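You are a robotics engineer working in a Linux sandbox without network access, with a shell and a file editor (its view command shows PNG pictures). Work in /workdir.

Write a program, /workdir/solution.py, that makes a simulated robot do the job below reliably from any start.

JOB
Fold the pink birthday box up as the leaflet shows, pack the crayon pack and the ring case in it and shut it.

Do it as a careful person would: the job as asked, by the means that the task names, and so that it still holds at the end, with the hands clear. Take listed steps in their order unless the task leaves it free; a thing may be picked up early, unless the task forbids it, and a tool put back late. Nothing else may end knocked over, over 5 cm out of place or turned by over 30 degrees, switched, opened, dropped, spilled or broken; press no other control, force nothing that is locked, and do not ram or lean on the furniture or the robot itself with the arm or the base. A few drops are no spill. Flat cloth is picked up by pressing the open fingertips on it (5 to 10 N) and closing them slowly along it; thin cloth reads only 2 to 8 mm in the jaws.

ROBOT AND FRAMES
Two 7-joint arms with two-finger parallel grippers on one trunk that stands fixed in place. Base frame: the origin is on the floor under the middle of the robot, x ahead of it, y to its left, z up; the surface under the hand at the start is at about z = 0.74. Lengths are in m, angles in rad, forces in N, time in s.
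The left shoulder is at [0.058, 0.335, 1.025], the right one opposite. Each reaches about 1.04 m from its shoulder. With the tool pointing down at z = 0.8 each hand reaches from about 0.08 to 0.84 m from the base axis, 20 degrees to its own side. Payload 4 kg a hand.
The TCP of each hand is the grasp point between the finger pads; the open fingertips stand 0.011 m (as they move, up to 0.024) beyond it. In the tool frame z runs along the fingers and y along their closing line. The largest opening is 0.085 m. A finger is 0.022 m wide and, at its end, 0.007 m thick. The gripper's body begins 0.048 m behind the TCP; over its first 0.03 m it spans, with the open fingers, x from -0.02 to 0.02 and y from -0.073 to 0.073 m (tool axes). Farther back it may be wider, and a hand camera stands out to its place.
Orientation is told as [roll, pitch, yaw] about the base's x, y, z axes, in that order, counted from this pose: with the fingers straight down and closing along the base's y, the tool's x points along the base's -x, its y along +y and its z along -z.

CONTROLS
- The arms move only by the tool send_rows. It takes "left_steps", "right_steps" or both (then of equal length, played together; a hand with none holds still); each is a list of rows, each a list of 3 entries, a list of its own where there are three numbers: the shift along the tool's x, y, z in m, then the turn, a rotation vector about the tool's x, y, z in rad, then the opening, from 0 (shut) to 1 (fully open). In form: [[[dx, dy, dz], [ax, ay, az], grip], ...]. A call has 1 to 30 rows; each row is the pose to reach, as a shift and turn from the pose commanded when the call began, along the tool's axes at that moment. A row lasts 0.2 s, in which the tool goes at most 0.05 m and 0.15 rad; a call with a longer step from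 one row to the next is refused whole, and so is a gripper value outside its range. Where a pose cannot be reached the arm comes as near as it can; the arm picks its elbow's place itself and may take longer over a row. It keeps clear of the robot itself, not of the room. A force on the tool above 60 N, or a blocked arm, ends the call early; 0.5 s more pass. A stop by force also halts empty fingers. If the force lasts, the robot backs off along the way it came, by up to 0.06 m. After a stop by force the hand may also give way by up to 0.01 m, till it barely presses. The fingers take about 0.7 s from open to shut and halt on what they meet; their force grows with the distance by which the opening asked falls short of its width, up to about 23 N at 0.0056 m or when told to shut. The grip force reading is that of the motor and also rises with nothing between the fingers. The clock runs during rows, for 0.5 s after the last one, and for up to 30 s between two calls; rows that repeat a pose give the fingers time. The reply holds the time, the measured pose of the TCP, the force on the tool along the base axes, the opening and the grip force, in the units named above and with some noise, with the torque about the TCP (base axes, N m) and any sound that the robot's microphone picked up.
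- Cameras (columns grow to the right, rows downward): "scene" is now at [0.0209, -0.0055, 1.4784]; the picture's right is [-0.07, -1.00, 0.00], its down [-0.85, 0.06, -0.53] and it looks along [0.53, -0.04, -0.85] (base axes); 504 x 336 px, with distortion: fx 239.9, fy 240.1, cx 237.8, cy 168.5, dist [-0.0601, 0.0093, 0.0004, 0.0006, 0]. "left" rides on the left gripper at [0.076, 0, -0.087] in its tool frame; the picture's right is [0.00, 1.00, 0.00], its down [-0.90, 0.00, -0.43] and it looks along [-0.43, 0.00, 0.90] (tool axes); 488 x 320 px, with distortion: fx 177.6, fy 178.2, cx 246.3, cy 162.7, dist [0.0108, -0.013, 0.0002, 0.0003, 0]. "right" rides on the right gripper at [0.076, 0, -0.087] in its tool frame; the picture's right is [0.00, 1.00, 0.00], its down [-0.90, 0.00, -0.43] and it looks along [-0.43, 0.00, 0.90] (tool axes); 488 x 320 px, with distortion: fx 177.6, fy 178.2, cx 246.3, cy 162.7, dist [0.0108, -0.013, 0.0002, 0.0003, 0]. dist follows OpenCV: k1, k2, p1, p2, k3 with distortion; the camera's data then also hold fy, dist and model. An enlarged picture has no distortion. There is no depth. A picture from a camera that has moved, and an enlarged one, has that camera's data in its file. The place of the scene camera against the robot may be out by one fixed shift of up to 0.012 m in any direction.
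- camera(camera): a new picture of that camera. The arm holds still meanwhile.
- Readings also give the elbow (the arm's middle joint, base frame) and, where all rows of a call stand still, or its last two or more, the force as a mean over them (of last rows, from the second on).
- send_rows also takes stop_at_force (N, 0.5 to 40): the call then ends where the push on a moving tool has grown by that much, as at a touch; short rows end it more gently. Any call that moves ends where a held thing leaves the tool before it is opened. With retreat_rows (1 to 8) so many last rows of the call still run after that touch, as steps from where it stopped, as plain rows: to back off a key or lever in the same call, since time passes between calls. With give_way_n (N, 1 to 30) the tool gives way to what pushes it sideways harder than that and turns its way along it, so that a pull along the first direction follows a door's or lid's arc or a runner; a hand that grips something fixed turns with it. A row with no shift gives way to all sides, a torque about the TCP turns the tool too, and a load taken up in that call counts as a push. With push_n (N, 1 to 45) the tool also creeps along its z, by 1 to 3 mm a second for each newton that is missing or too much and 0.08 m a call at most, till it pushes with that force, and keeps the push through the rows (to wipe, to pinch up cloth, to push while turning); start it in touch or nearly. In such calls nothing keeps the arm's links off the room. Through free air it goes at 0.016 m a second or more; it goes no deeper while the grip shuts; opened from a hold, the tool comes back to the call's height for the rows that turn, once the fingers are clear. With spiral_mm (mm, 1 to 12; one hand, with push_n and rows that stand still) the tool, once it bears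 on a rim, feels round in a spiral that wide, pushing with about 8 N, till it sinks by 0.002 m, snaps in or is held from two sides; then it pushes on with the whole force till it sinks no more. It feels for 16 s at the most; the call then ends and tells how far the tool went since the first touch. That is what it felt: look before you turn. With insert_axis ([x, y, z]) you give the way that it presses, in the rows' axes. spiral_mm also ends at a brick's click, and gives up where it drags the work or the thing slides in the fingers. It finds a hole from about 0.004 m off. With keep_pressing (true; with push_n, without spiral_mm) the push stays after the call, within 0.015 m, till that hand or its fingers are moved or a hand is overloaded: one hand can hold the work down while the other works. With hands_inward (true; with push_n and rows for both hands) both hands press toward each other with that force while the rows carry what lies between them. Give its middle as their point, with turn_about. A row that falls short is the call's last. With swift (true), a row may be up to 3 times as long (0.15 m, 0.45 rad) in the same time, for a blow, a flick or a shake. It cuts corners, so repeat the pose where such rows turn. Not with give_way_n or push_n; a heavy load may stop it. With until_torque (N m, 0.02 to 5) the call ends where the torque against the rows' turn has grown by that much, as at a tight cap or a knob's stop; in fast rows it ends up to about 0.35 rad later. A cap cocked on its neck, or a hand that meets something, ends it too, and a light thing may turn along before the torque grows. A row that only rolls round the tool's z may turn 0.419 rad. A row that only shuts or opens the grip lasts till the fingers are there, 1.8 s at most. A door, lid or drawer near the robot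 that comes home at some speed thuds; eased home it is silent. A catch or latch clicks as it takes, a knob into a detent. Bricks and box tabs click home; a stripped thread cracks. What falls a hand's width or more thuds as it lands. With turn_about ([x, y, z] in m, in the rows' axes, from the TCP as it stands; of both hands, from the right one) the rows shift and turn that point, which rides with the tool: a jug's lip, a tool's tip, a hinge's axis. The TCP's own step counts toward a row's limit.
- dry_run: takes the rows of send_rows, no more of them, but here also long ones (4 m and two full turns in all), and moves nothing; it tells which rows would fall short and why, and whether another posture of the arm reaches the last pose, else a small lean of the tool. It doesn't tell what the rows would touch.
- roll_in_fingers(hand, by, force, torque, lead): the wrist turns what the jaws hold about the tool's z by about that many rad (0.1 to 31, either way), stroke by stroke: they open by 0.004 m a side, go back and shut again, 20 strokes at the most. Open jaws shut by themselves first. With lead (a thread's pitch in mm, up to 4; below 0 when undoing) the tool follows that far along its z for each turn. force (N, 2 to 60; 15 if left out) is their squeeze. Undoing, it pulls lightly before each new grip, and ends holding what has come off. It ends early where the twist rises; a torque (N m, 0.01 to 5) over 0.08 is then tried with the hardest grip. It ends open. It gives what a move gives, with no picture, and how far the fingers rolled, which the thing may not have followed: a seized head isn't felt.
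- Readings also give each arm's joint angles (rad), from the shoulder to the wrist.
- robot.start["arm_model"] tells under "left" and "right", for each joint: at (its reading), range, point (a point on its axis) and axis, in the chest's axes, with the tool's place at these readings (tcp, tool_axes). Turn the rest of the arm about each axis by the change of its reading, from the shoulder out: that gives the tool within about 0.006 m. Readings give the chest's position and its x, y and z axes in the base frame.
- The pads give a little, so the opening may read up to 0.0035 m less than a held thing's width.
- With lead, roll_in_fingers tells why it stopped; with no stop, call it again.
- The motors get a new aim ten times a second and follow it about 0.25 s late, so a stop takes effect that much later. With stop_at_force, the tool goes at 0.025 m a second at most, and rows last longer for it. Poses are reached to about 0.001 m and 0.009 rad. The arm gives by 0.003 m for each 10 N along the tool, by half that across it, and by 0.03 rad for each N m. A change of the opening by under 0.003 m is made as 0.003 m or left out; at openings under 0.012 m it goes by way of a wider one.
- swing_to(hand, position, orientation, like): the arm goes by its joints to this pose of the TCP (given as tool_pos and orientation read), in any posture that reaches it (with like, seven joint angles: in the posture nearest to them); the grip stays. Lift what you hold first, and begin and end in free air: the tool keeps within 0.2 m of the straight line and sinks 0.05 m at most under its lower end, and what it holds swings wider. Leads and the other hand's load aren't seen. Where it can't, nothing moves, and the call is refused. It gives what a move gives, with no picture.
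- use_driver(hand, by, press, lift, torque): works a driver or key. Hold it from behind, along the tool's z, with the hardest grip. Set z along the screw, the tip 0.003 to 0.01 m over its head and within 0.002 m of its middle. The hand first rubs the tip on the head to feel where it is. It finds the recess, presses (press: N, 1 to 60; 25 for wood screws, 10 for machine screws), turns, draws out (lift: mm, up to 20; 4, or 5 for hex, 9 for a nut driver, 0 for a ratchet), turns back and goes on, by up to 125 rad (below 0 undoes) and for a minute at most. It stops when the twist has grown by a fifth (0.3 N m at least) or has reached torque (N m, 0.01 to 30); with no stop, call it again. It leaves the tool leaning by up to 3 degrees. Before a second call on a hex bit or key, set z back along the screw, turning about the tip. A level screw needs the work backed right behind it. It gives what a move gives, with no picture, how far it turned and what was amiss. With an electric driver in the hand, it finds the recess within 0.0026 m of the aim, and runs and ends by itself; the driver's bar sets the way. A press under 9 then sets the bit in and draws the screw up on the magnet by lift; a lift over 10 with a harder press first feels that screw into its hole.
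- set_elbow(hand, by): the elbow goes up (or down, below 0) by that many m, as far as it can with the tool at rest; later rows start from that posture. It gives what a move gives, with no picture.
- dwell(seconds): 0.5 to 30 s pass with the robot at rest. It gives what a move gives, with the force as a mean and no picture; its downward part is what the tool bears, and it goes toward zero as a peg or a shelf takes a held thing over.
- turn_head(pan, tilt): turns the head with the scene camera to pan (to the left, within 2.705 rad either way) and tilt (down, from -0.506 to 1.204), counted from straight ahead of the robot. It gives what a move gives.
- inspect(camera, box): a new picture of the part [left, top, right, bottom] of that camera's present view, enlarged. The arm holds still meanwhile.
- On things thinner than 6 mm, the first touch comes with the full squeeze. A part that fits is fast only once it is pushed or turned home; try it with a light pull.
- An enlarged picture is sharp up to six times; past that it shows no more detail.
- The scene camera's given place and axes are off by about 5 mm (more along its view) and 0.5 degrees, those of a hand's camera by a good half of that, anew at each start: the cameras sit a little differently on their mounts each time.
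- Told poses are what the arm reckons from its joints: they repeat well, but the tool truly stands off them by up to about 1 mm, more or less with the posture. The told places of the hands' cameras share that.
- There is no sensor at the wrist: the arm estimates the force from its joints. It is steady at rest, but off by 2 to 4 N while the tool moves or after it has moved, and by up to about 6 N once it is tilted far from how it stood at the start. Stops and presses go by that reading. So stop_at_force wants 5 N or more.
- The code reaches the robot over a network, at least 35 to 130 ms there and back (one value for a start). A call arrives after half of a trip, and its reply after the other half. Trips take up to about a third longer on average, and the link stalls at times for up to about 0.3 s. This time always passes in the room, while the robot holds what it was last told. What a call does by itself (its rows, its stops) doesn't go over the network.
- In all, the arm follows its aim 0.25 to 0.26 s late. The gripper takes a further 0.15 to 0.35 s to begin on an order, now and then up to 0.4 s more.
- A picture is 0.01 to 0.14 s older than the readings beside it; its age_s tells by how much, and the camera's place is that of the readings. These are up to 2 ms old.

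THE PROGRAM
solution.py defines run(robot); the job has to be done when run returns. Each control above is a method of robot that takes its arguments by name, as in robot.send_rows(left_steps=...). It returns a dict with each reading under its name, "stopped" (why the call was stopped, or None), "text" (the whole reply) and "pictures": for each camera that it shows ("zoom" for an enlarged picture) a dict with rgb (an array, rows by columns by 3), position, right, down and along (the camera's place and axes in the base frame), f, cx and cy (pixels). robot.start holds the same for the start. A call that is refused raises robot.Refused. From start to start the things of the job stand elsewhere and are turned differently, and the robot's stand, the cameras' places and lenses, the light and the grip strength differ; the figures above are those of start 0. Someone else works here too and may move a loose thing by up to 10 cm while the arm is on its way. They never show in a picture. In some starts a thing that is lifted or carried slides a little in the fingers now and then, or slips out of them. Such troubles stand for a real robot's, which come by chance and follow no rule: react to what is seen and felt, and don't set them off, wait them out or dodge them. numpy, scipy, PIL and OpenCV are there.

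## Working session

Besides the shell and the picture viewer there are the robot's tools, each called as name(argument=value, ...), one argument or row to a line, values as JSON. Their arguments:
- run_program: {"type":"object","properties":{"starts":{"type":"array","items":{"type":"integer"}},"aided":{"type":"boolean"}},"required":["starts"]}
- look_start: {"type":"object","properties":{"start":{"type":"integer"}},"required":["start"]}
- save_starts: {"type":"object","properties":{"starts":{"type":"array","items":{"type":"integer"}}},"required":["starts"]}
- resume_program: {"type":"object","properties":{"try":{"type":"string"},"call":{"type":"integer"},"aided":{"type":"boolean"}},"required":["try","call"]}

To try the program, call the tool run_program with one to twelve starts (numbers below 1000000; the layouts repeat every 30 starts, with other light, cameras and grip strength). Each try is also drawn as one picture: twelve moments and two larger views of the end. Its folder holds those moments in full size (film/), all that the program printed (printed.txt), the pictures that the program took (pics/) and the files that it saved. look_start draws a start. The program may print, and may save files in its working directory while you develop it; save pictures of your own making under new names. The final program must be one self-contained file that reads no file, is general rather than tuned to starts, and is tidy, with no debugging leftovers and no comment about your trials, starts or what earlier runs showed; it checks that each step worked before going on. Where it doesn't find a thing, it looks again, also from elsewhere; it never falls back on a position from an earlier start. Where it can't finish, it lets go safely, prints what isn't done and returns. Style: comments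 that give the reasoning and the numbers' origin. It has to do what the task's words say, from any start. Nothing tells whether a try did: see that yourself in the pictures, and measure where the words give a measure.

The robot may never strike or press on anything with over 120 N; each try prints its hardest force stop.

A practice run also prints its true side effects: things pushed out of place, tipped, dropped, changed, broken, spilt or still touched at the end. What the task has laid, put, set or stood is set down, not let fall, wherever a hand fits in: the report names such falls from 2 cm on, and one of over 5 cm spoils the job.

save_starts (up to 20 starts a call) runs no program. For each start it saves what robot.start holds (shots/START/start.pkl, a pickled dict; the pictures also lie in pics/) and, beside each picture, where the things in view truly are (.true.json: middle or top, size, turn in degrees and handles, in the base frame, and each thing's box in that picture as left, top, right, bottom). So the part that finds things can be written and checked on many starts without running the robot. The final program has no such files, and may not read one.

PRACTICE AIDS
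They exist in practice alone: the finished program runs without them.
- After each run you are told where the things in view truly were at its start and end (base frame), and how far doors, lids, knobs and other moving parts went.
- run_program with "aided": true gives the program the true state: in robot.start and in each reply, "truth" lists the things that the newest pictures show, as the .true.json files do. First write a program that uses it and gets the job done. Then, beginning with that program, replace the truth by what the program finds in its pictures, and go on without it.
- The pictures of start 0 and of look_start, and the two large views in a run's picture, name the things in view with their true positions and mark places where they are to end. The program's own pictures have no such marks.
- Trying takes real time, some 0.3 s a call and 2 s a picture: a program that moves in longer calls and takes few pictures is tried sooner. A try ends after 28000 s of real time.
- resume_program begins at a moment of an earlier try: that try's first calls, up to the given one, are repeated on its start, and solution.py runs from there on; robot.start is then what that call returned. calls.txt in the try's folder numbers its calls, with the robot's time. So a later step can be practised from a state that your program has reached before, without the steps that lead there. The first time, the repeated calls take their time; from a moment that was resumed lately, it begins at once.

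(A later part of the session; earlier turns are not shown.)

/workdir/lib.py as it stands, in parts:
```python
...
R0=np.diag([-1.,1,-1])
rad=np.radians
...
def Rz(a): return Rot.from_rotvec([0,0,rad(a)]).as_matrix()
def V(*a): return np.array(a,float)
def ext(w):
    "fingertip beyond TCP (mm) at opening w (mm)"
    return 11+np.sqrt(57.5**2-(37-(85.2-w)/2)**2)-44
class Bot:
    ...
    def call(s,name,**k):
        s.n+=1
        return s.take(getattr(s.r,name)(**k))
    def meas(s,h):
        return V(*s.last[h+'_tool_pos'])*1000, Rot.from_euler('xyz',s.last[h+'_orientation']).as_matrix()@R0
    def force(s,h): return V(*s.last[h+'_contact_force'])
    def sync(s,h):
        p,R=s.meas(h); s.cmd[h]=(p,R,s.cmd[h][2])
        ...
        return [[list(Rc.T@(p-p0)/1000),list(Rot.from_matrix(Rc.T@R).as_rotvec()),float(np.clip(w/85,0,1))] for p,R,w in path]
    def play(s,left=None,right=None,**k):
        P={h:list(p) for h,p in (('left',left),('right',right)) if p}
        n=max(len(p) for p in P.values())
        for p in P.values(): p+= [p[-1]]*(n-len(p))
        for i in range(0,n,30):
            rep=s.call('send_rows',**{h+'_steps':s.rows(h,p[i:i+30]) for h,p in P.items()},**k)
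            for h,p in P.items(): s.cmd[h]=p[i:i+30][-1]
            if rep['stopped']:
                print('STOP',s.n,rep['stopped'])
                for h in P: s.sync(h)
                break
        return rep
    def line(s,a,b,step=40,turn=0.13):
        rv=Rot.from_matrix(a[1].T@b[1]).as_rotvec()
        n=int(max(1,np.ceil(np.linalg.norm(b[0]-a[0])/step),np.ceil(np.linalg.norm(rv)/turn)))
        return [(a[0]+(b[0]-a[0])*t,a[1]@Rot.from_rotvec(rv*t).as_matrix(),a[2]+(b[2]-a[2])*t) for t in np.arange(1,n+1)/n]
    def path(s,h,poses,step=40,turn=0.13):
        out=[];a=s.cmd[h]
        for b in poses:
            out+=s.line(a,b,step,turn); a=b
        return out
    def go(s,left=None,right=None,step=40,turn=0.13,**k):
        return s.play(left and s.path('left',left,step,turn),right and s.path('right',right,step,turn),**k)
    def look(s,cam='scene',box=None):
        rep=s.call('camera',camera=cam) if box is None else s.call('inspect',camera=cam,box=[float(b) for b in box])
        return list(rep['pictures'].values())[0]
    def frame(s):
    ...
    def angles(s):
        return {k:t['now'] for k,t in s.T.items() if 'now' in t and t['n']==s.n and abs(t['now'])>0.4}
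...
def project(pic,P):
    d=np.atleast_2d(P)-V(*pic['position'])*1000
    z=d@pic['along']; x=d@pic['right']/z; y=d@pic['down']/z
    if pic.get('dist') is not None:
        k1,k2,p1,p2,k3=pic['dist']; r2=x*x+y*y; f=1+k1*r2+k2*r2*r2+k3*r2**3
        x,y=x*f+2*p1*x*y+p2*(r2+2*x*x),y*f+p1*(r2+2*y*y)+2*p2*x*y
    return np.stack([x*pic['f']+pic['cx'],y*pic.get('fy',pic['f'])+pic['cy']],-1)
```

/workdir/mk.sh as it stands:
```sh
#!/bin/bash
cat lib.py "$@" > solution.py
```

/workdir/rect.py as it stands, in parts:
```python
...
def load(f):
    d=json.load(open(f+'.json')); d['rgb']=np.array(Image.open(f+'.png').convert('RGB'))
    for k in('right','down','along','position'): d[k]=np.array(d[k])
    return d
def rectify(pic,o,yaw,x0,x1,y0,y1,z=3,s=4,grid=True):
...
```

run_program(
  starts=[26],
  aided=true,
)

```text
start 26: the program ran to its end; ended at 61 s after 27 calls; force stops 0; side effects: party box is still touched; party box right side is still touched; picture: runs/008_start26/film.png
truly, at the start (base frame, m): pink birthday box middle [0.537, 0.013, 0.742], turned -95.0 degrees; crayon pack middle [0.508, -0.294, 0.748], turned 164.0 degrees; pink birthday box inside top [0.538, 0.013, 0.743], turned -95.0 degrees; ring case middle [0.579, 0.247, 0.753], turned 128.0 degrees; pink birthday box right side middle [0.527, -0.093, 0.742], turned to -0.0 degrees (shut 90.0, open 0.0); pink birthday box right front ear middle [0.435, -0.085, 0.742], turned to -0.0 degrees (shut 90.0, open 0.0); pink birthday box right back ear middle [0.619, -0.101, 0.742], turned to -0.0 degrees (shut 90.0, open 0.0); pink birthday box left front ear middle [0.454, 0.128, 0.742], turned to -0.0 degrees (shut 90.0, open 0.0); pink birthday box left side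 middle [0.546, 0.12, 0.742], turned to -0.0 degrees (shut 90.0, open 0.0); pink birthday box left back ear middle [0.638, 0.112, 0.742], turned to -0.0 degrees (shut 90.0, open 0.0); pink birthday box right lid wing middle [0.71, -0.099, 0.742], turned to -0.0 degrees (shut 90.0, open 0.0); pink birthday box front wall middle [0.445, 0.022, 0.742], turned to -0.1 degrees (shut 90.0, open 0.0); pink birthday box back wall middle [0.629, 0.005, 0.742], turned to -0.0 degrees (shut 90.0, open 0.0); pink birthday box wall top middle [0.416, 0.024, 0.742], turned to -0.0 degrees (shut 90.0, open 0.0); pink birthday box inner wall middle [0.388, 0.027, 0.742], turned to 0.0 degrees (shut 90.0, open 0.0); pink birthday box lid middle [0.715, -0.003, 0.742], turned to 0.1 degrees (shut 90.0, open 0.0)
truly, at the end (base frame, m): pink birthday box middle [0.539, 0.014, 0.741], turned -95.0 degrees; crayon pack middle [0.508, -0.294, 0.748], turned 164.0 degrees; pink birthday box inside top [0.541, 0.014, 0.743], turned -95.0 degrees; ring case middle [0.579, 0.247, 0.753], turned 128.0 degrees; pink birthday box right side middle [0.532, -0.065, 0.767], turned to 93.7 degrees (shut 90.0, open 0.0); pink birthday box left side middle [0.548, 0.121, 0.742], turned to 0.2 degrees (shut 90.0, open 0.0); pink birthday box right front ear middle [0.44, -0.058, 0.767], turned to -0.8 degrees (shut 90.0, open 0.0); pink birthday box right back ear middle [0.624, -0.073, 0.767], turned to -0.7 degrees (shut 90.0, open 0.0); pink birthday box left back ear middle [0.64, 0.113, 0.742], turned to 0.1 degrees (shut 90.0, open 0.0); pink birthday box left front ear middle [0.456, 0.129, 0.742], turned to 0.1 degrees (shut 90.0, open 0.0); pink birthday box back wall middle [0.631, 0.007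, 0.741], turned to 0.1 degrees (shut 90.0, open 0.0); pink birthday box front wall middle [0.447, 0.022, 0.742], turned to 0.0 degrees (shut 90.0, open 0.0); pink birthday box wall top middle [0.418, 0.025, 0.742], turned to 0.0 degrees (shut 90.0, open 0.0); pink birthday box inner wall middle [0.39, 0.027, 0.742], turned to -0.0 degrees (shut 90.0, open 0.0); pink birthday box left lid wing middle [0.729, 0.095, 0.742], turned to 0.0 degrees (shut 90.0, open 0.0); pink birthday box lid middle [0.718, -0.001, 0.742], turned to -0.1 degrees (shut 90.0, open 0.0)
truly, parts that move: pink birthday box right side turns from 90 (shut) to 0 (open) degrees: -0 at the start, -0 to 137.7 on the way, 93.7 at the end; pink birthday box right front ear turns from 90 (shut) to 0 (open) degrees: -0 at the start, -5 to -0 on the way, -0.8 at the end; pink birthday box right back ear turns from 90 (shut) to 0 (open) degrees: -0 at the start, -5 to -0 on the way, -0.7 at the end; pink birthday box left front ear turns from 90 (shut) to 0 (open) degrees: -0 at the start, -0 to 0.1 on the way, 0.1 at the end; pink birthday box left side turns from 90 (shut) to 0 (open) degrees: -0 at the start, -0 to 0.2 on the way, 0.2 at the end; pink birthday box left back ear turns from 90 (shut) to 0 (open) degrees: -0 at the start, -0 to 0.1 on the way, 0.1 at the end; pink birthday box right lid wing turns from 90 (shut) to 0 (open) degrees: -0 at the start, -0 to -0 on the way, -0 at the end; pink birthday box front wall turns from 90 (shut) to 0 (open) degrees: -0.1 at the start, -0.1 to 0.1 on the way, 0 at the end
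[537.  13. 740.] -95.25780916895471
5 lift [116.7   0.7  35.8] [9.  0.7 4.4] -45.1 {'right side': 43.1}
6 rel [149.8  -0.2  39.5] [ 1.1 -0.1 -0.7] -45.1 {'right side': 16.2}
9 in [120.3   2.6  27.4] [17.   0.6  9.7] -46.4 {'right side': 40.0}
10 80 [91.9  2.3 44.5] [ 7.  -1.5 12.9] -46.5 {'right side': 77.8}
11   rel [123.9   2.4  22.4] [4.3 2.4 2.6] -46.5 {'right side': 32.8}
12 90 [83.   2.3 45.9] [ 4.3 -0.4 13.3] -46.4 {'right side': 88.0}
13   rel [119.8   2.3  27.8] [4.3 1.6 4. ] -46.4 {'right side': 40.5}
14 100 [74.9  2.2 45.7] [ 1.6 -0.2 13.6] -46.4 {'right side': 97.0}
15   rel [114.3   2.4  33.3] [4.7 1.6 5.4] -46.4 {'right side': 49.3}
16 110 [66.8  2.2 44.2] [ 0.2 -1.1 12.8] -46.3 {'right side': 106.5}
17   rel [108.4   2.6  37.6] [6.1 2.1 8.6] -46.3 {'right side': 57.6}
18 120 [65.3  0.5 34. ] [3.1 0.3 1.1] -46.2 {'right side': 114.3}
19   rel [100.3   0.7  36.8] [ 1.4  1.4 -0.3] -46.2 {'right side': 70.7}
20 130 [59.9  0.4 30.3] [4.7 0.5 0.7] -46.1 {'right side': 123.4}
21   rel [94.4  0.7 38.7] [ 1.   0.2 -0.5] -46.1 {'right side': 77.8}
22 140 [56.2  0.4 25.3] [5.6 0.7 1.7] -46.0 {'right side': 134.3}
23   rel [87.6  0.8 38.7] [1.7 0.1 0.7] -46.0 {'right side': 85.3}
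24 150 [55.7  0.6 21.9] [11.3  0.5  5.5] -45.9 {'right side': 137.7, 'right front ear': -5.0, 'right back ear': -5.0}
25   rel [80.9 -0.2 37.9] [0.6 1.8 0.7] -45.9 {'right side': 93.2, 'right front ear': -0.8, 'right back ear': -0.8}
27  t=61 l tip [-45.5   2.8   3.4] F [-3.4 -1.9 16.5] w 0.0 r tip [87.5 -0.  36.1] F [1.1 2.  1. ] w 0.0 {'right side': 93.7, 'right front ear': -0.8, 'right back ear': -0.7}
```

```bash
cd /workdir; cat > top.py <<'EOF'
from rect import *
W=Image.new('RGB',(6*330,5*270))
for s in range(30):
    pic=load(f'shots/{s}/pics/000_scene')
    im=rectify(pic,V(0,0,740),-90,-550,550,100,1000,z=0,s=0.3,grid=False)
    for x in range(200,1000,200): cv2.line(im,(0,int((1000-x)*.3)),(330,int((1000-x)*.3)),(0,0,255),1)
    cv2.line(im,(165,0),(165,270),(0,0,255),1)
    cv2.putText(im,str(s),(3,15),0,.6,(255,255,0),2)
    W.paste(Image.fromarray(im),((s%6)*330,(s//6)*270))
W.save('v/top.png')
EOF
python3 top.py
```

```text
(no output)
```

View /workdir/v/top.png

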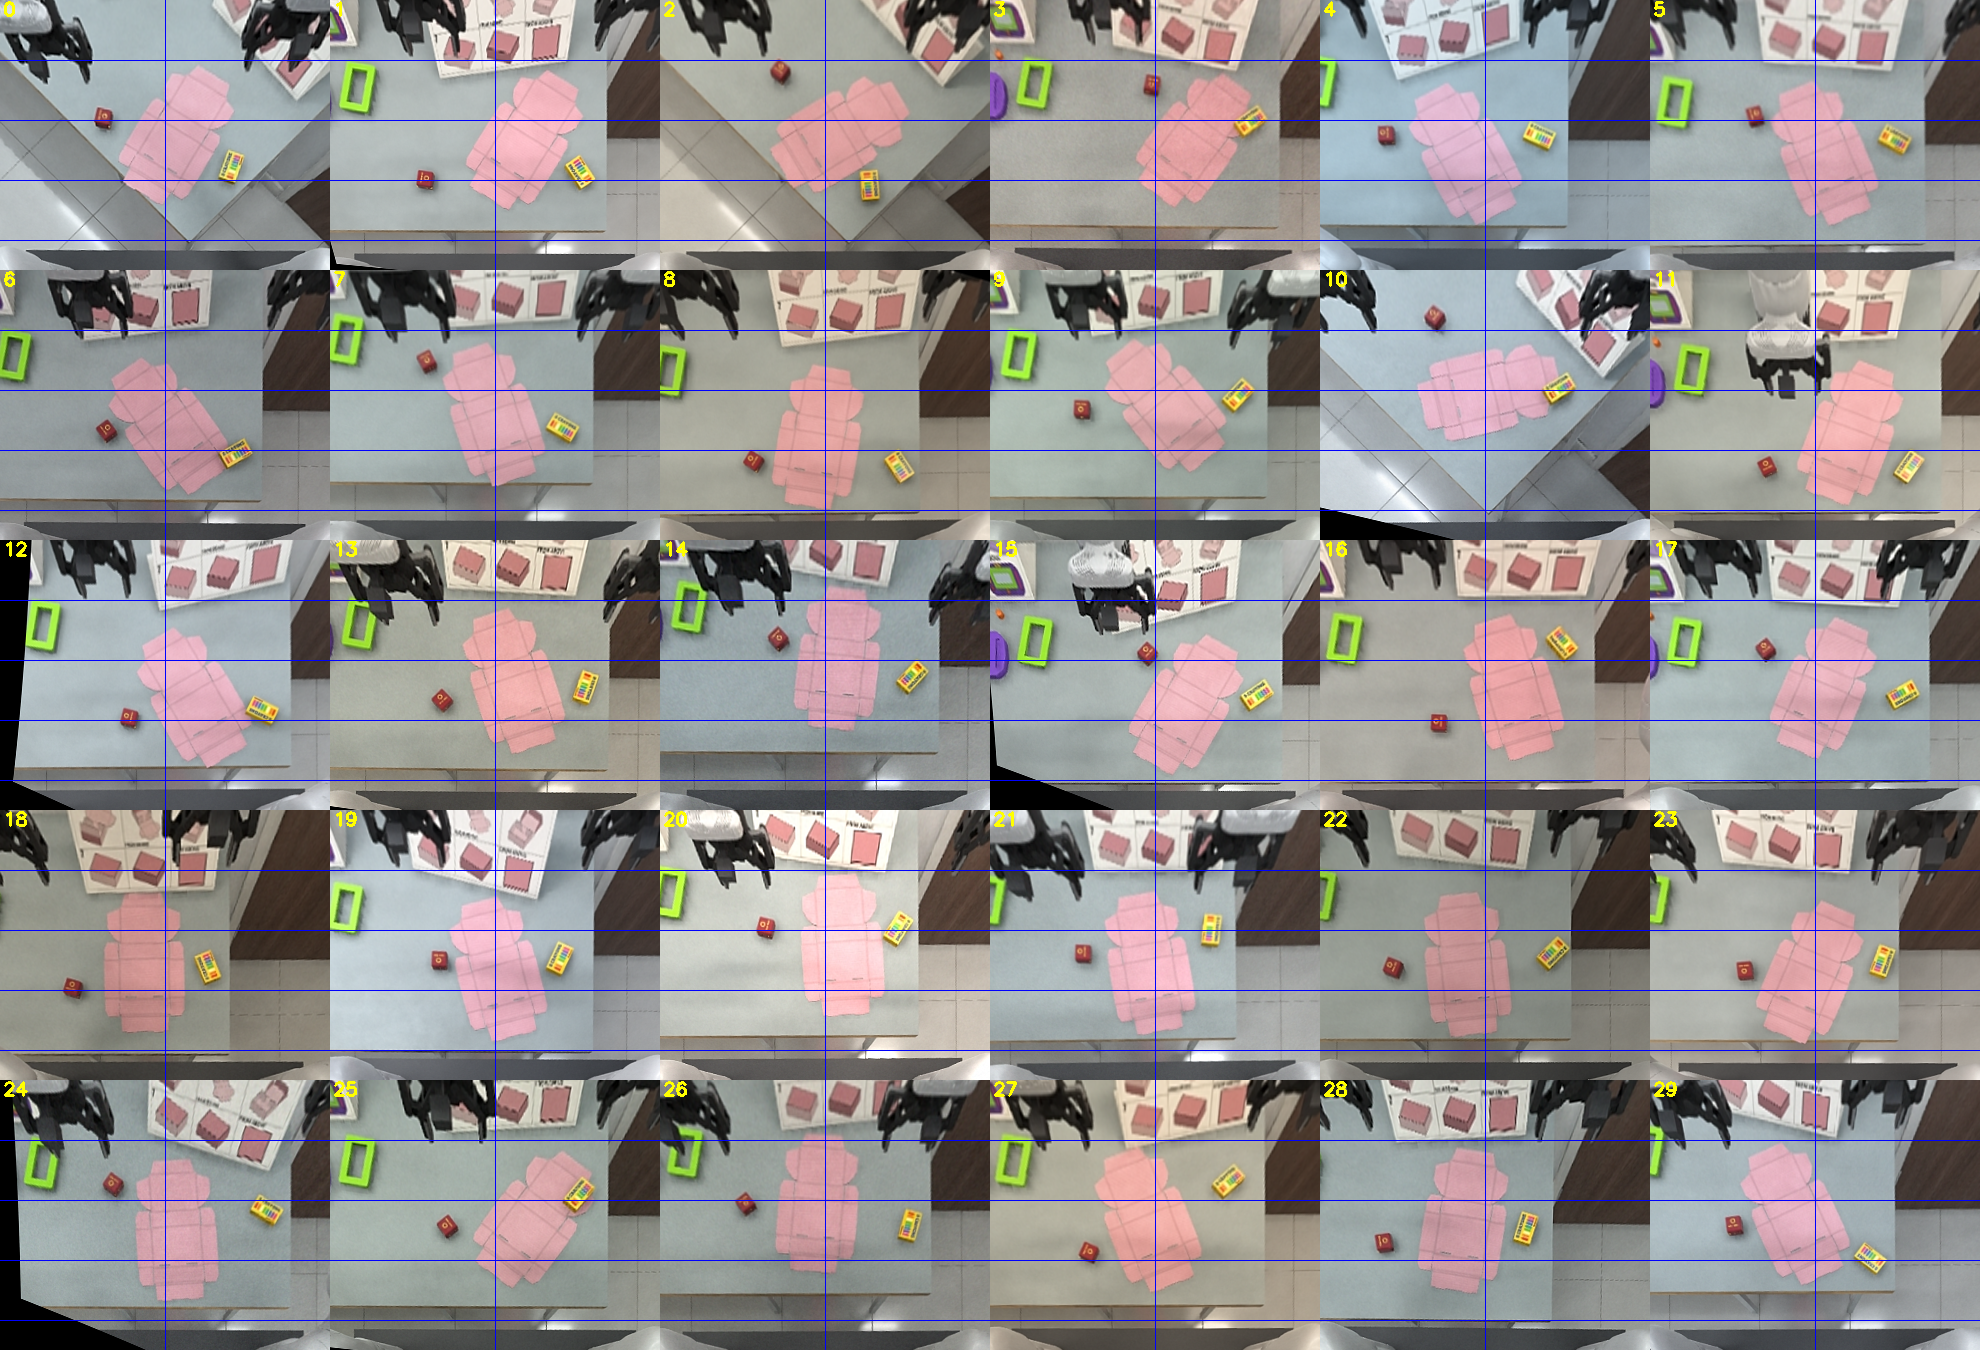

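```bash
cd /workdir; cat > kin.py <<'EOF'
from lib import *
S0=pickle.load(open('shots/0/start.pkl','rb'))
AM=S0['arm_model']; CH=V(0,0,1024.8)
def fk(h,q):
    m=AM[h]; R=np.eye(3); t=np.zeros(3); pts=[];axs=[]
    for a,p,q0,qi in zip(m['axis'],m['point'],m['at'],q):
        a=V(*a);a/=np.linalg.norm(a);p=V(*p)*1000+CH
        pts.append(R@p+t); axs.append(R@a)
        Ri=Rot.from_rotvec(a*(qi-q0)).as_matrix()
        t=t+R@(p-Ri@p); R=R@Ri
    return R@(V(*m['tcp'])*1000+CH)+t, R@np.array(m['tool_axes']).T, np.array(pts), np.array(axs)
def ik(h,p,R,q,n=60):
    q=np.array(q,float)
    for i in range(n):
        pp,RR,pts,axs=fk(h,q)
        e=np.r_[(p-pp)/1000,Rot.from_matrix(R@RR.T).as_rotvec()*.3]
        if np.abs(e).max()<1e-5: break
        J=np.vstack([np.cross(axs,pp-pts).T/1000,axs.T*.3])
        e*=min(1,.05/np.abs(e).max())
        q+=J.T@np.linalg.solve(J@J.T+1e-5*np.eye(6),e)
    return q,np.abs(e).max()
if __name__=='__main__':
    np.set_printoptions(precision=2)
    Q={h:np.array([pickle.load(open(f'shots/{s}/start.pkl','rb'))[h+'_joint angles'] for s in range(30)]) for h in('left','right')}
    P={h:np.array([pickle.load(open(f'shots/{s}/start.pkl','rb'))[h+'_tool_pos'] for s in range(30)]) for h in('left','right')}
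    for h in Q: print(h,Q[h].min(0),Q[h].max(0),P[h].min(0),P[h].max(0))
    C=np.array([pickle.load(open(f'shots/{s}/start.pkl','rb'))['chest position'] for s in range(30)]);print(C.min(0),C.max(0))
    C=np.array([pickle.load(open(f'shots/{s}/start.pkl','rb'))['head pan, tilt'] for s in range(30)]);print(C.min(0),C.max(0))
    C=np.array([pickle.load(open(f'shots/{s}/start.pkl','rb'))['pictures']['scene']['f'] for s in range(30)]);print(C.min(0),C.max(0))
    C=np.array([pickle.load(open(f'shots/{s}/start.pkl','rb'))['pictures']['scene']['position'] for s in range(30)]);print(C.min(0),C.max(0))
    C=np.array([pickle.load(open(f'shots/{s}/start.pkl','rb'))['pictures']['left']['f'] for s in range(30)]);print(C.min(0),C.max(0))
    print({pickle.load(open(f'shots/{s}/start.pkl','rb'))['pictures'][c]['rgb'].shape for s in range(30) for c in ('left','scene')})
    np.set_printoptions(precision=3)
    for s in range(0,30,3):
        d=pickle.load(open(f'shots/{s}/start.pkl','rb')); R=Rot.from_euler('xyz',d['left_orientation']).as_matrix()@R0; pic=d['pictures']['left']
        print(R.T@(pic['position']-d['left_tool_pos']),R.T@pic['along'],pic.get('model'),pic.get('dist'),d['pictures']['scene'].get('model'))
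    print(fk('left',[0.136, 1.063, -0.806, 1.4, 0.822, 1.031, 2.131])[0])
EOF
python3 kin.py
```

```text
left [-0.59 -0.82 -1.45  1.1  -0.39  1.22 -2.8 ] [2.41 0.67 1.42 1.62 0.81 1.75 2.88] [0.37 0.04 0.97] [0.55 0.33 1.08]
right [-0.8   0.34 -1.49  1.25 -0.69  1.29 -2.71] [0.72 0.76 1.24 1.57 0.66 1.56 2.54] [ 0.43 -0.48  0.97] [ 0.58 -0.07  1.08]
[-0.   -0.    1.02] [0.   0.   1.02]
[-0.46  0.88] [0.21 1.2 ]
221.6 292.2
[ 0.   -0.03  1.47] [0.03 0.02 1.49]
177.6 177.6
{(320, 488, 3), (336, 504, 3)}
[ 0.077 -0.001 -0.086] [-0.432 -0.     0.902] radial [ 0.011 -0.013  0.     0.     0.   ] radial
[ 0.076  0.    -0.087] [-0.431 -0.001  0.903] radial [ 0.011 -0.013  0.     0.     0.   ] radial
[ 0.077  0.    -0.086] [-0.431 -0.001  0.902] radial [ 0.011 -0.013  0.     0.     0.   ] radial
[ 0.075  0.    -0.087] [-0.431  0.     0.902] radial [ 0.011 -0.013  0.     0.     0.   ] radial
[ 0.076 -0.001 -0.087] [-0.43   0.001  0.903] radial [ 0.011 -0.013  0.     0.     0.   ] radial
[ 0.076  0.    -0.087] [-0.429 -0.001  0.903] radial [ 0.011 -0.013  0.     0.     0.   ] radial
[ 0.076  0.001 -0.087] [-0.43  -0.002  0.903] radial [ 0.011 -0.013  0.     0.     0.   ] radial
[ 0.076  0.001 -0.086] [-0.432  0.     0.902] radial [ 0.011 -0.013  0.     0.     0.   ] radial
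[ 0.076 -0.001 -0.086] [-0.43   0.001  0.903] radial [ 0.011 -0.013  0.     0.     0.   ] radial
[ 0.076  0.    -0.087] [-0.431  0.     0.902] radial [ 0.011 -0.013  0.     0.     0.   ] radial
[538.531  41.098 766.469]
```

```bash
cd /workdir; cat > post.py <<'EOF'
from kin import *
np.set_printoptions(precision=3)
for h,s in(('left',1),('right',-1)):
    q=AM[h]['at']
    if h=='right': q=qL*V(1,1,1,1,1,1,1)
    p0,Rr,_,_=fk(h,q)
    for t in np.linspace(0,1,20):
        q,e=ik(h,p0+(V(430,s*230,930)-p0)*t,Rz(s*180*t if h=='left' else 180)@R0,q)
    if h=='left':
        qL=q.copy()
    print(h,q,e,fk(h,q)[2][3])
EOF
python3 post.py
cat > lib2.py <<'EOF'
HANDS=('left','right'); SG={'left':-1,'right':1}; OTHER={'left':'right','right':'left'}
def rot(P):
    return Rot.from_rotvec(rad(V(-P[5],P[4],0))).as_matrix()@Rz(P[3])@R0
def tcp(P):
    R=rot(P); return (P[:3]-R[:,2]*ext(P[6]),R,P[6])
class Bot2(Bot):
    "P = [tip x,y,z, yaw, lean x, lean y, opening] in the base frame"
    def home(s,h,q=None):
        P=V(430,-SG[h]*230,915,-SG[h]*180,0,0,s.cmd[h][2])
        p,R,w=tcp(P)
        s.call('swing_to',hand=h,position=list(p/1000),orientation=list(Rot.from_matrix(R@R0.T).as_euler('xyz')),like=[-0.43,0.66,-0.95,1.64,0.62,1.1,-0.8])
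        if not hasattr(s,'P'): s.P={}
        s.P[h]=P; s.cmd[h]=(p,R,w)
    def pose(s,h,p,turn=180,lean=(0,0),w=0,finger=None,low=False):
        """p in the box frame; turn: 180 closing along X, 270 closing along Y w/ camera outside; finger: direction (X,Y) of the finger whose inner tip edge is at p"""
        l=s.B[:2,:2]@V(*lean)
        P=V(*s.W(p),s.yaw+90-SG[h]*turn,l[0],l[1],w); R=rot(P)
        if finger is not None:
            P[:3]-=R[:,1]*np.sign(R[:,1]@(s.B@V(*finger,0)))*w/2
        if low: P[2]+=abs(R[2,0])*10+abs(R[2,1])*(w/2+7)
        return P
    def seg(s,a,b,step,turn):
        n=int(max(1,np.ceil(np.linalg.norm(tcp(a)[0]-tcp(b)[0])/step*1.05),np.ceil(np.linalg.norm(b[:3]-a[:3])/step),np.ceil(np.linalg.norm(b[3:6]-a[3:6])/turn),np.ceil(abs(b[6]-a[6])/20)))
        return [a+(b-a)*t for t in np.arange(1,n+1)/n]
    def mv(s,paths,step=35,turn=7.5,**k):
        rows={}
        for h,L in paths.items():
            a=s.P[h]; rows[h]=[]
            for b in L:
                rows[h]+=[tcp(P) for P in s.seg(a,b,step,turn)]; a=b
            s.P[h]=a
        rep=s.play(**rows,**k)
        for kk,v in rep.items():
            if kk not in KNOWN and 'allow a turn' not in kk: print('  !',s.n,kk,v)
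        return rep
    def err(s,h):
        p,R=s.meas(h); w=s.last[h+'_width']*1000
        return s.B.T@(p+R[:,2]*ext(w)-s.P[h][:3])
    def sh(s,tag='',q=False):
        A=s.angles()
        print(s.n,tag,*['%s e%s F%s'%(h[0],s.err(h),s.B.T@s.force(h)) for h in HANDS],{''.join(x[0] for x in k.split()):v for k,v in A.items() if abs(v)>1.5},*([np.round(s.last[h+'_joint angles'],1) for h in HANDS] if q else []))
    def snap(s,c=(0,30,20),half=190):
        pic=s.r.start['pictures']['scene'] if 'scene' in s.r.start['pictures'] else s.sc
        u,v=project(pic,s.W(c))[0]; k=half*pic['f']/850
        return s.look('scene',[u-k*1.2,v-k*.8,u+k*1.2,v+k*.8])
    def up(s,h,z=120):
        P=s.P[h].copy(); P[2]=max(P[2],740+z); return P
KNOWN={'stopped','text','t','chest position','chest axes','head pan, tilt','truth','pictures'}|{h+'_'+k for h in HANDS for k in('tool_pos','orientation','contact_force','torque','width','gripper_force','joint angles','elbow')}
def dz(P,z): P=P.copy(); P[2]+=z; return P
def drag(b,to,yaw):
    h='right'; b.frame()
    P=b.pose(h,[0,40,3],180,w=84)
    b.mv({h:[dz(P,80),dz(P,10)]}); b.mv({h:[dz(P,-6)]},step=5); b.sh('press')
    Q=P.copy(); Q[:2]=V(*to)+(Rz(yaw)@V(0,40,0))[:2]; Q[3]+=yaw-b.yaw
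    b.mv({h:[dz(Q,-6)]},step=8,turn=3); b.sh('dragged',1)
    b.mv({h:[dz(Q,100)]}); b.mv({h:[V(430,-230,915,-180,0,0,30)]})
    b.sc=b.look('scene'); b.frame(); print('box',b.o,b.yaw)
def park(b,h,turn=180,w=30): return b.pose(h,[SG[h]*200,0,150],turn,w=w)
def hold(b,h,p,w=50,lean=20,depth=8):
    P=b.pose(h,[p[0],p[1],3],270,(SG[h]*lean,0),w,low=True)
    return [dz(P,90),dz(P,10)],[dz(P,-depth)]
def flap_path(b,h,hinge,out,length,end,turn,w=30,lean1=20,bite=4.8):
    out=V(*out); L=[]
    def at(a,r,lean,n=0.):
        a=rad(a); d=r*np.cos(a)+n*np.sin(a); z=0.+r*np.sin(a)+n*(1-np.cos(a))
        return b.pose(h,[*(V(*hinge)+out*d),z],turn,out*lean,w,finger=out)
    app=[dz(at(0,length+7,8),90),dz(at(0,length+7,8),10)]
    L=[at(0,length+7,8)]+[at(0,length-bite,8)]*2
    for a in list(np.arange(4,end,6))+[end]:
        L.append(at(a,np.interp(a,[45,90],[length-bite,length-11]),np.interp(a,[70,130],[8,lean1]),np.interp(a,[45,90],[0,1.5])))
    L.append(L[-1])
    back=[at(a,length-11,lean1,1.5) for a in np.arange(end-12,80,-12)]+[at(75,length-9,lean1,1.5)]
    back.append(dz(back[-1],25))
    return app,L,back
def fold_side(b,h):
    o=OTHER[h]; s=SG[h]
    ha,hp=hold(b,o,[-s*35,0])
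    app,L,back=flap_path(b,h,[s*81.5,0],[s,0],51.3,138,180)
    b.mv({o:ha,h:app}); b.mv({o:hp},step=6); b.sh('hold',1)
    b.mv({h:L[:12]},step=6); b.sh('lift')
    b.mv({h:L[12:]},step=6); b.sh('bent',1)
    b.mv({h:back},step=12); b.sh('rel')
def fold_ear(b,h,e,end=135):
    s=SG[h]; L=[]
    def at(a,r=38,gap=0):
        a=rad(a); d=V(-s*np.sin(a),e*np.cos(a)); n=V(s*np.cos(a),e*np.sin(a))
        k=1.5+gap+max(11*abs(n[1])+7*abs(n[0]),7.5*abs(n[1])+13*abs(n[0]))
        return b.pose(h,[*(V(s*82.5,e*63.2)+d*r+n*k),17],180,(0,0),0)
    b.mv({h:[b.up(h,80),dz(at(0,gap=15),63),at(0,gap=15)]})
    b.mv({h:[at(a) for a in list(range(0,end,10))+[end,end]]},step=10); b.sh('ear')
    b.mv({h:[at(a) for a in range(end-15,70,-15)]+[at(65),dz(at(65),63)]},step=15); b.sh('rel')
EOF
cat > e6.py <<'EOF'
def run(robot):
    b=Bot2(robot); b.frame()
    b.call('turn_head',pan=0,tilt=1.03)
    for h in HANDS: b.home(h)
    b.sh('home',1)
    drag(b,(440,0),-90)
    for h in ('right','left'):
        fold_side(b,h); o=OTHER[h]
        b.snap()
        if h=='left': break
        b.mv({o:[b.up(o,100),park(b,o,180)],h:[b.up(h,100),park(b,h,270)]}); b.frame(); print(b.o,b.yaw)
    b.frame(); print(b.o,b.yaw)
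    for e in(-1,1): fold_ear(b,'left',e)
    b.snap()
    b.mv({h:[b.up(h,100),park(b,h,t)] for h,t in(('left',270),('right',180))}); b.frame(); print(b.o,b.yaw)
    ha,hp=hold(b,'left',[-35,0],w=40)
    b.mv({'left':ha}); b.mv({'left':hp},step=6)
    for e in(-1,1): fold_ear(b,'right',e)
    b.snap()
    b.mv({h:[b.up(h,100),park(b,h,t)] for h,t in(('left',270),('right',270))}); b.frame(); print(b.o,b.yaw)
    b.snap(); b.sh()
EOF
./mk.sh lib2.py e6.py
```

```text
left [ 0.074  0.327 -0.241  1.883  0.095  0.943 -0.358] 1.923106233903127e-08 [ 193.743  325.709 1423.729]
right [ 0.074  0.327 -0.241  1.882  0.095  0.943 -0.359] 2.6131673744138937e-09 [ 193.955 -325.695 1423.666]
```

run_program(
  starts=[26],
  aided=true,
)

```text
start 26: the program crashed; ended at 27 s after 7 calls; force stops 0; side effects: none; picture: runs/009_start26/film.png
truly, at the start (base frame, m): pink birthday box middle [0.537, 0.013, 0.742], turned -95.0 degrees; crayon pack middle [0.508, -0.294, 0.748], turned 164.0 degrees; pink birthday box inside top [0.538, 0.013, 0.743], turned -95.0 degrees; ring case middle [0.579, 0.247, 0.753], turned 128.0 degrees; pink birthday box right side middle [0.527, -0.093, 0.742], turned to -0.0 degrees (shut 90.0, open 0.0); pink birthday box right front ear middle [0.435, -0.085, 0.742], turned to -0.0 degrees (shut 90.0, open 0.0); pink birthday box right back ear middle [0.619, -0.101, 0.742], turned to -0.0 degrees (shut 90.0, open 0.0); pink birthday box left front ear middle [0.454, 0.128, 0.742], turned to -0.0 degrees (shut 90.0, open 0.0); pink birthday box left side middle [0.546, 0.12, 0.742], turned to -0.0 degrees (shut 90.0, open 0.0); pink birthday box left back ear middle [0.638, 0.112, 0.742], turned to -0.0 degrees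 (shut 90.0, open 0.0); pink birthday box right lid wing middle [0.71, -0.099, 0.742], turned to -0.0 degrees (shut 90.0, open 0.0); pink birthday box front wall middle [0.445, 0.022, 0.742], turned to -0.1 degrees (shut 90.0, open 0.0); pink birthday box back wall middle [0.629, 0.005, 0.742], turned to -0.0 degrees (shut 90.0, open 0.0); pink birthday box wall top middle [0.416, 0.024, 0.742], turned to -0.0 degrees (shut 90.0, open 0.0); pink birthday box inner wall middle [0.388, 0.027, 0.742], turned to 0.0 degrees (shut 90.0, open 0.0); pink birthday box lid middle [0.715, -0.003, 0.742], turned to 0.1 degrees (shut 90.0, open 0.0)
truly, at the end (base frame, m): pink birthday box middle [0.525, 0.013, 0.741], turned -95.0 degrees; crayon pack middle [0.508, -0.294, 0.748], turned 164.0 degrees; pink birthday box inside top [0.527, 0.013, 0.743], turned -95.0 degrees; ring case middle [0.579, 0.247, 0.753], turned 128.0 degrees; pink birthday box back wall middle [0.617, 0.005, 0.741], turned to 0.0 degrees (shut 90.0, open 0.0); pink birthday box right side middle [0.516, -0.094, 0.742], turned to 0.2 degrees (shut 90.0, open 0.0); pink birthday box left side middle [0.534, 0.12, 0.742], turned to 0.1 degrees (shut 90.0, open 0.0); pink birthday box right back ear middle [0.607, -0.101, 0.742], turned to 0.2 degrees (shut 90.0, open 0.0); pink birthday box left back ear middle [0.625, 0.112, 0.742], turned to 0.2 degrees (shut 90.0, open 0.0); pink birthday box front wall middle [0.433, 0.021, 0.742], turned to 0.1 degrees (shut 90.0, open 0.0); pink birthday box lid middle [0.704, -0.002, 0.742], turned to -0.0 degrees (shut 90.0, open 0.0); pink birthday box wall top middle [0.404, 0.023, 0.742], turned to -0.0 degrees (shut 90.0, open 0.0); pink birthday box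 right front ear middle [0.424, -0.086, 0.742], turned to -0.0 degrees (shut 90.0, open 0.0); pink birthday box left front ear middle [0.442, 0.127, 0.742], turned to -0.0 degrees (shut 90.0, open 0.0); pink birthday box right lid wing middle [0.698, -0.098, 0.742], turned to 0.0 degrees (shut 90.0, open 0.0); pink birthday box left lid wing middle [0.714, 0.093, 0.742], turned to 0.0 degrees (shut 90.0, open 0.0)
truly, parts that move: pink birthday box right side turns from 90 (shut) to 0 (open) degrees: -0 at the start, -0 to 0.2 on the way, 0.2 at the end; pink birthday box right front ear turns from 90 (shut) to 0 (open) degrees: -0 at the start, -0 to -0 on the way, -0 at the end; pink birthday box right back ear turns from 90 (shut) to 0 (open) degrees: -0 at the start, -0 to 0.2 on the way, 0.2 at the end; pink birthday box left front ear turns from 90 (shut) to 0 (open) degrees: -0 at the start, -0 to -0 on the way, -0 at the end; pink birthday box left side turns from 90 (shut) to 0 (open) degrees: -0 at the start, -0 to 0.1 on the way, 0.1 at the end; pink birthday box left back ear turns from 90 (shut) to 0 (open) degrees: -0 at the start, -0 to 0.2 on the way, 0.2 at the end; pink birthday box right lid wing turns from 90 (shut) to 0 (open) degrees: -0 at the start, -0 to -0 on the way, 0 at the end; pink birthday box front wall turns from 90 (shut) to 0 (open) degrees: -0.1 at the start, -0.1 to 0.1 on the way, 0.1 at the end
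3 home l e[0.3 0.3 0. ] F[-0.1 -0.6 -0.3] r e[0.1 0.1 0.1] F[ 1.2 -0.1  0. ] {} [-0.3  0.4 -0.8  1.9  0.4  1.  -0.6] [-0.3  0.4 -0.8  1.9  0.4  1.  -0.6]
5 press l e[0.3 0.2 0.1] F[-0.1 -1.1 -0.6] r e[-1.2  0.3  6. ] F[ 1.2 -1.1  8.8] {}
STOP 6 stopped in row 3 (right hand): the held thing left the tool; the commanded pose is now the measured one
  ! 6 stopped in row 3 (right hand) the held thing left the tool; the commanded pose is now the measured one
6 dragged l e[0.3 0.3 0. ] F[-0.1 -1.2 -0.5] r e[-15.1  80.5   6.2] F[1.3 0.2 2.3] {} [-0.3  0.4 -0.8  1.9  0.4  1.  -0.6] [ 0.3  1.1 -0.5  1.2  0.6  1.  -1. ]
Traceback (most recent call last):
  File "solution.py", line 190, in run
    drag(b,(440,0),-90)
    ~~~~^^^^^^^^^^^^^^^
  File "solution.py", line 149, in drag
    b.mv({h:[dz(Q,100)]}); b.mv({h:[V(430,-230,915,-180,0,0,30)]})
    ~~~~^^^^^^^^^^^^^^^^^
  File "solution.py", line 125, in mv
    rep=s.play(**rows,**k)
  File "solution.py", line 40, in play
    rep=s.call('send_rows',**{h+'_steps':s.rows(h,p[i:i+30]) for h,p in P.items()},**k)
  File "solution.py", line 26, in call
    return s.take(getattr(s.r,name)(**k))
                  ~~~~~~~~~~~~~~~~~^^^^^
Refused: row 1 steps farther than a row can; nothing moved
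```

```bash
cd /workdir; python3 - <<'EOF'
s=open('lib.py').read()
a=s.index("    def play("); b=s.index("    def line(")
s=s[:a]+'''    def play(s,left=None,right=None,**k):
        import re
        P={h:list(p) for h,p in (('left',left),('right',right)) if p}
        tries=0
        while True:
            n=max(len(p) for p in P.values())
            if n==0: return rep
            for p in P.values(): p+= [p[-1]]*(n-len(p))
            rep=s.call('send_rows',**{h+'_steps':s.rows(h,p[:30]) for h,p in P.items()},**k)
            if rep['stopped']:
                print('STOP',s.n,rep['stopped'][:90])
                for h in P: s.sync(h)
                tries+=1
                if 'held thing' not in rep['stopped'] or tries>12:
                    if 'stop_at_force' in k: return rep
                    raise RuntimeError(rep['stopped'])
                i=int(re.search(r'row (\\d+)',rep['stopped']).group(1))-1
                lead={h:s.line(s.cmd[h],P[h][i],8) for h in P}; m=max(len(x) for x in lead.values())
                P={h:lead[h]+[lead[h][-1]]*(m-len(lead[h]))+P[h][i+1:] for h in P}
            else:
                for h,p in P.items(): s.cmd[h]=p[:30][-1]
                P={h:p[30:] for h,p in P.items()}
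'''+s[b:]
open('lib.py','w').write(s)
s=open('lib2.py').read()
s=s.replace("b.mv({h:[dz(P,-6)]},step=5)","b.mv({h:[dz(P,-10)]},step=5)").replace("b.mv({h:[dz(Q,-6)]},step=8,turn=3)","b.mv({h:[dz(Q,-10)]},step=8,turn=3)").replace("b.mv({h:[V(430,-230,915,-180,0,0,30)]})","b.home(h)")
s=s.replace("kk not in KNOWN and","kk not in KNOWN and 'stopped' not in kk and")
open('lib2.py','w').write(s)
EOF
./mk.sh lib2.py e6.py
```

```text
(no output)
```

run_program(
  starts=[26],
  aided=true,
)

```text
start 26: the program ran to its end; ended at 116 s after 44 calls; force stops 0; side effects: none; picture: runs/010_start26/film.png
truly, at the start (base frame, m): pink birthday box middle [0.537, 0.013, 0.742], turned -95.0 degrees; crayon pack middle [0.508, -0.294, 0.748], turned 164.0 degrees; pink birthday box inside top [0.538, 0.013, 0.743], turned -95.0 degrees; ring case middle [0.579, 0.247, 0.753], turned 128.0 degrees; pink birthday box right side middle [0.527, -0.093, 0.742], turned to -0.0 degrees (shut 90.0, open 0.0); pink birthday box right front ear middle [0.435, -0.085, 0.742], turned to -0.0 degrees (shut 90.0, open 0.0); pink birthday box right back ear middle [0.619, -0.101, 0.742], turned to -0.0 degrees (shut 90.0, open 0.0); pink birthday box left front ear middle [0.454, 0.128, 0.742], turned to -0.0 degrees (shut 90.0, open 0.0); pink birthday box left side middle [0.546, 0.12, 0.742], turned to -0.0 degrees (shut 90.0, open 0.0); pink birthday box left back ear middle [0.638, 0.112, 0.742], turned to -0.0 degrees (shut 90.0, open 0.0); pink birthday box right lid wing middle [0.71, -0.099, 0.742], turned to -0.0 degrees (shut 90.0, open 0.0); pink birthday box front wall middle [0.445, 0.022, 0.742], turned to -0.1 degrees (shut 90.0, open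 0.0); pink birthday box back wall middle [0.629, 0.005, 0.742], turned to -0.0 degrees (shut 90.0, open 0.0); pink birthday box wall top middle [0.416, 0.024, 0.742], turned to -0.0 degrees (shut 90.0, open 0.0); pink birthday box inner wall middle [0.388, 0.027, 0.742], turned to 0.0 degrees (shut 90.0, open 0.0); pink birthday box lid middle [0.715, -0.003, 0.742], turned to 0.1 degrees (shut 90.0, open 0.0)
truly, at the end (base frame, m): pink birthday box middle [0.472, 0.009, 0.741], turned -92.0 degrees; crayon pack middle [0.508, -0.294, 0.748], turned 164.0 degrees; pink birthday box inside top [0.474, 0.009, 0.743], turned -92.0 degrees; ring case middle [0.579, 0.247, 0.753], turned 128.0 degrees; pink birthday box left side middle [0.475, 0.116, 0.743], turned to 3.4 degrees (shut 90.0, open 0.0); pink birthday box right side middle [0.469, -0.098, 0.742], turned to 0.0 degrees (shut 90.0, open 0.0); pink birthday box left back ear middle [0.566, 0.114, 0.743], turned to 0.3 degrees (shut 90.0, open 0.0); pink birthday box right front ear middle [0.377, -0.095, 0.742], turned to 0.1 degrees (shut 90.0, open 0.0); pink birthday box left front ear middle [0.382, 0.119, 0.743], turned to -0.0 degrees (shut 90.0, open 0.0); pink birthday box right back ear middle [0.561, -0.1, 0.742], turned to 0.3 degrees (shut 90.0, open 0.0); pink birthday box left lid wing middle [0.657, 0.1, 0.742], turned to 0.0 degrees (shut 90.0, open 0.0); pink birthday box right lid wing middle [0.651, -0.091, 0.742], turned to 0.1 degrees (shut 90.0, open 0.0); pink birthday box front wall middle [0.38, 0.012, 0.742], turned to 0.1 degrees (shut 90.0, open 0.0); pink birthday box back wall middle [0.564, 0.007, 0.742], turned to 0.0 degrees (shut 90.0, open 0.0); pink birthday box wall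 top middle [0.351, 0.012, 0.742], turned to -0.0 degrees (shut 90.0, open 0.0); pink birthday box inner wall middle [0.322, 0.013, 0.742], turned to -0.0 degrees (shut 90.0, open 0.0)
truly, parts that move: pink birthday box right side turns from 90 (shut) to 0 (open) degrees: -0 at the start, -0 to 0.3 on the way, 0 at the end; pink birthday box right front ear turns from 90 (shut) to 0 (open) degrees: -0 at the start, -0 to 0.2 on the way, 0.1 at the end; pink birthday box right back ear turns from 90 (shut) to 0 (open) degrees: -0 at the start, -0 to 0.3 on the way, 0.3 at the end; pink birthday box left front ear turns from 90 (shut) to 0 (open) degrees: -0 at the start, -0 to -0 on the way, -0 at the end; pink birthday box left side turns from 90 (shut) to 0 (open) degrees: -0 at the start, -0 to 3.4 on the way, 3.4 at the end; pink birthday box left back ear turns from 90 (shut) to 0 (open) degrees: -0 at the start, -0 to 0.3 on the way, 0.3 at the end; pink birthday box right lid wing turns from 90 (shut) to 0 (open) degrees: -0 at the start, -0 to 0.1 on the way, 0.1 at the end; pink birthday box front wall turns from 90 (shut) to 0 (open) degrees: -0.1 at the start, -0.1 to 0.2 on the way, 0.1 at the end
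  -1.1 -0.5] r e[-1.5  1.   9.4] F[ 3.  -1.  11.4] {}
6 dragged l e[0.3 0.2 0.1] F[-0.  -1.  -0.3] r e[-1.8  3.9  8.4] F[ 1.6  4.1 10.3] {} [-0.3  0.4 -0.8  1.9  0.4  1.  -0.6] [ 0.4  1.  -0.6  1.5  0.6  0.8 -1.1]
STOP 7 stopped in row 3 (right hand): the held thing left the tool; the commanded pose is now the
box [471.   9. 740.] -91.40574926104634
12 hold l e[0.7 0.9 7.5] F[ 0.3 -1.2 13.7] r e[ 0.1 -0.2  0.3] F[ 2.6 -0.7  0. ] {} [ 0.1  0.8 -0.4  1.8 -0.1  0.4 -1.9] [-0.   0.8 -0.6  1.9  0.5  0.6 -0.9]
13 lift l e[0.6 0.8 7.5] F[-0.1 -1.4 14.2] r e[-0.2 -0.3  0.6] F[ 1.6 -0.1  1. ] {}
14 bent l e[0.6 0.8 7.5] F[-0.3 -1.4 14.1] r e[-0.6 -0.3  0.4] F[ 2.3 -0.   0.8] {} [ 0.1  0.8 -0.4  1.8 -0.1  0.4 -1.9] [-0.   0.8 -0.7  1.8  0.5  0.5 -0.9]
15 rel l e[0.6 0.9 7.5] F[ 0.  -1.2 13.9] r e[ 0.2 -0.1  0.4] F[1.7 1.  0.1] {}
[471.   9. 740.] -91.40574926104634
19 hold l e[ 0.3 -0.3  0.3] F[-0.3 -0.4  0.3] r e[-0.7  0.2  7.6] F[ 1.4 -2.2 16.1] {} [-0.1  0.8 -0.6  1.8  0.5  0.6 -0.8] [ 0.2  0.8 -0.4  1.8 -0.   0.4 -2. ]
20 lift l e[0.3 0.1 0.6] F[-1.8 -0.4 -2.5] r e[-0.6  0.2  7.6] F[ 1.4 -2.1 16.1] {'ls': 3.4}
21 bent l e[ 0.9 -0.2 -0.4] F[-2.2 -0.4  0.5] r e[-0.7  0.2  7.6] F[ 1.3 -2.1 16. ] {'ls': 3.4} [-0.1  0.9 -0.7  1.8  0.5  0.5 -0.8] [ 0.2  0.8 -0.4  1.8 -0.   0.4 -2. ]
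22 rel l e[-0.   0.4  0. ] F[-0.7  0.2 -2. ] r e[-0.7  0.2  7.6] F[ 1.3 -2.1 16.2] {'ls': 3.4}
[472.   9. 740.] -91.7569883099082
25 ear l e[ 0.7  0.  -0.2] F[ 0.8 -1.1 -1. ] r e[-0.7  0.3  7.6] F[ 1.3 -2.2 16.1] {'ls': 3.4}
26 rel l e[0.2 0.3 0.4] F[-0.2 -0.8 -2.4] r e[-0.7  0.3  7.6] F[ 0.9 -2.  15.9] {'ls': 3.4}
28 ear l e[ 0.4  0.6 -0.2] F[ 0.7 -0.6  0.1] r e[-0.7  0.4  7.6] F[ 1.2 -2.  16.1] {'ls': 3.4}
29 rel l e[ 0.2 -0.1 -0. ] F[-0.8 -0.4  0.4] r e[-0.7  0.4  7.6] F[ 1.1 -1.9 15.8] {'ls': 3.4}
STOP 31 stopped in row 3 (right hand): the held thing left the tool; the commanded pose is now the
[472.   9. 740.] -91.7569883099082
36 ear l e[0.7 0.9 7.2] F[-1.3 -4.  15.6] r e[ 0.3 -0.6  0.4] F[1.7 0.5 0.5] {'ls': 3.4}
37 rel l e[0.7 0.9 7.2] F[-1.3 -3.9 15.4] r e[ 0.3 -0.4  0.7] F[0.9 2.4 0. ] {'ls': 3.4}
39 ear l e[0.7 1.  7.2] F[-1.4 -3.9 15.6] r e[ 0.2 -0.2 -0. ] F[1.6 0.5 0.9] {'ls': 3.4}
40 rel l e[0.7 1.  7.2] F[-1.5 -4.  15.7] r e[-0.4 -0.3  0.7] F[ 0.2  1.1 -0.2] {'ls': 3.4}
STOP 42 stopped in row 3 (left hand): the held thing left the tool; the commanded pose is now the 
[472.   9. 740.] -91.5
44  l e[-0.4  0.4 -0.2] F[ 0.  -0.6 -0.7] r e[0.1 0.3 0.3] F[1.4 0.2 0.3] {'ls': 3.4}
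```

```bash
cd /workdir; cat runs/010_start26/calls.txt | head -14; cat > e7.py <<'EOF'
def run(robot):
    b=Bot2(robot); b.frame()
    b.P={}
    for h in HANDS:
        b.P[h]=V(430,-SG[h]*230,915,-SG[h]*180,0,0,85); b.cmd[h]=tcp(b.P[h])
    b.look('scene')
    h='right'
    for turn,lean,w,mv in ((180,(0,-12),84,(0,-40,0)),(180,(0,-30),84,(0,-30,0)),(180,(0,-20),84,(0,0,20)),(180,(0,-20),84,(25,0,0))):
        b.frame(); o0=b.o.copy(); y0=b.yaw
        P=b.pose(h,[0,40,3],turn,lean,w); P[2]+=abs(rot(P)[2,0])*11
        b.mv({h:[dz(P,15)]}); b.mv({h:[dz(P,-9)]},step=8); b.sh('press')
        b.o=b.W([mv[0],mv[1],0]); b.yaw+=mv[2]; b.B=Rz(b.yaw)
        Q=b.pose(h,[0,40,3],turn,lean,w); Q[2]=P[2]
        b.mv({h:[dz(Q,-9)]},step=8,turn=3); b.sh('dragged')
        b.frame(); print('   moved',Rz(y0).T@(b.o-o0),b.yaw-y0,'of',mv)
        Q[6]=85; b.mv({h:[dz(Q,15)]})
EOF
./mk.sh lib2.py e7.py
```

```text
1 1.1 s turn_head
2 10.5 s swing_to
3 20.2 s swing_to
4 23.2 s send_rows
5 25.5 s send_rows
6 29.4 s send_rows
7 30.3 s send_rows
8 31.9 s send_rows
9 34.2 s swing_to
10 34.3 s camera
11 38.5 s send_rows
12 39.9 s send_rows
13 43.5 s send_rows
14 47.3 s send_rows
```

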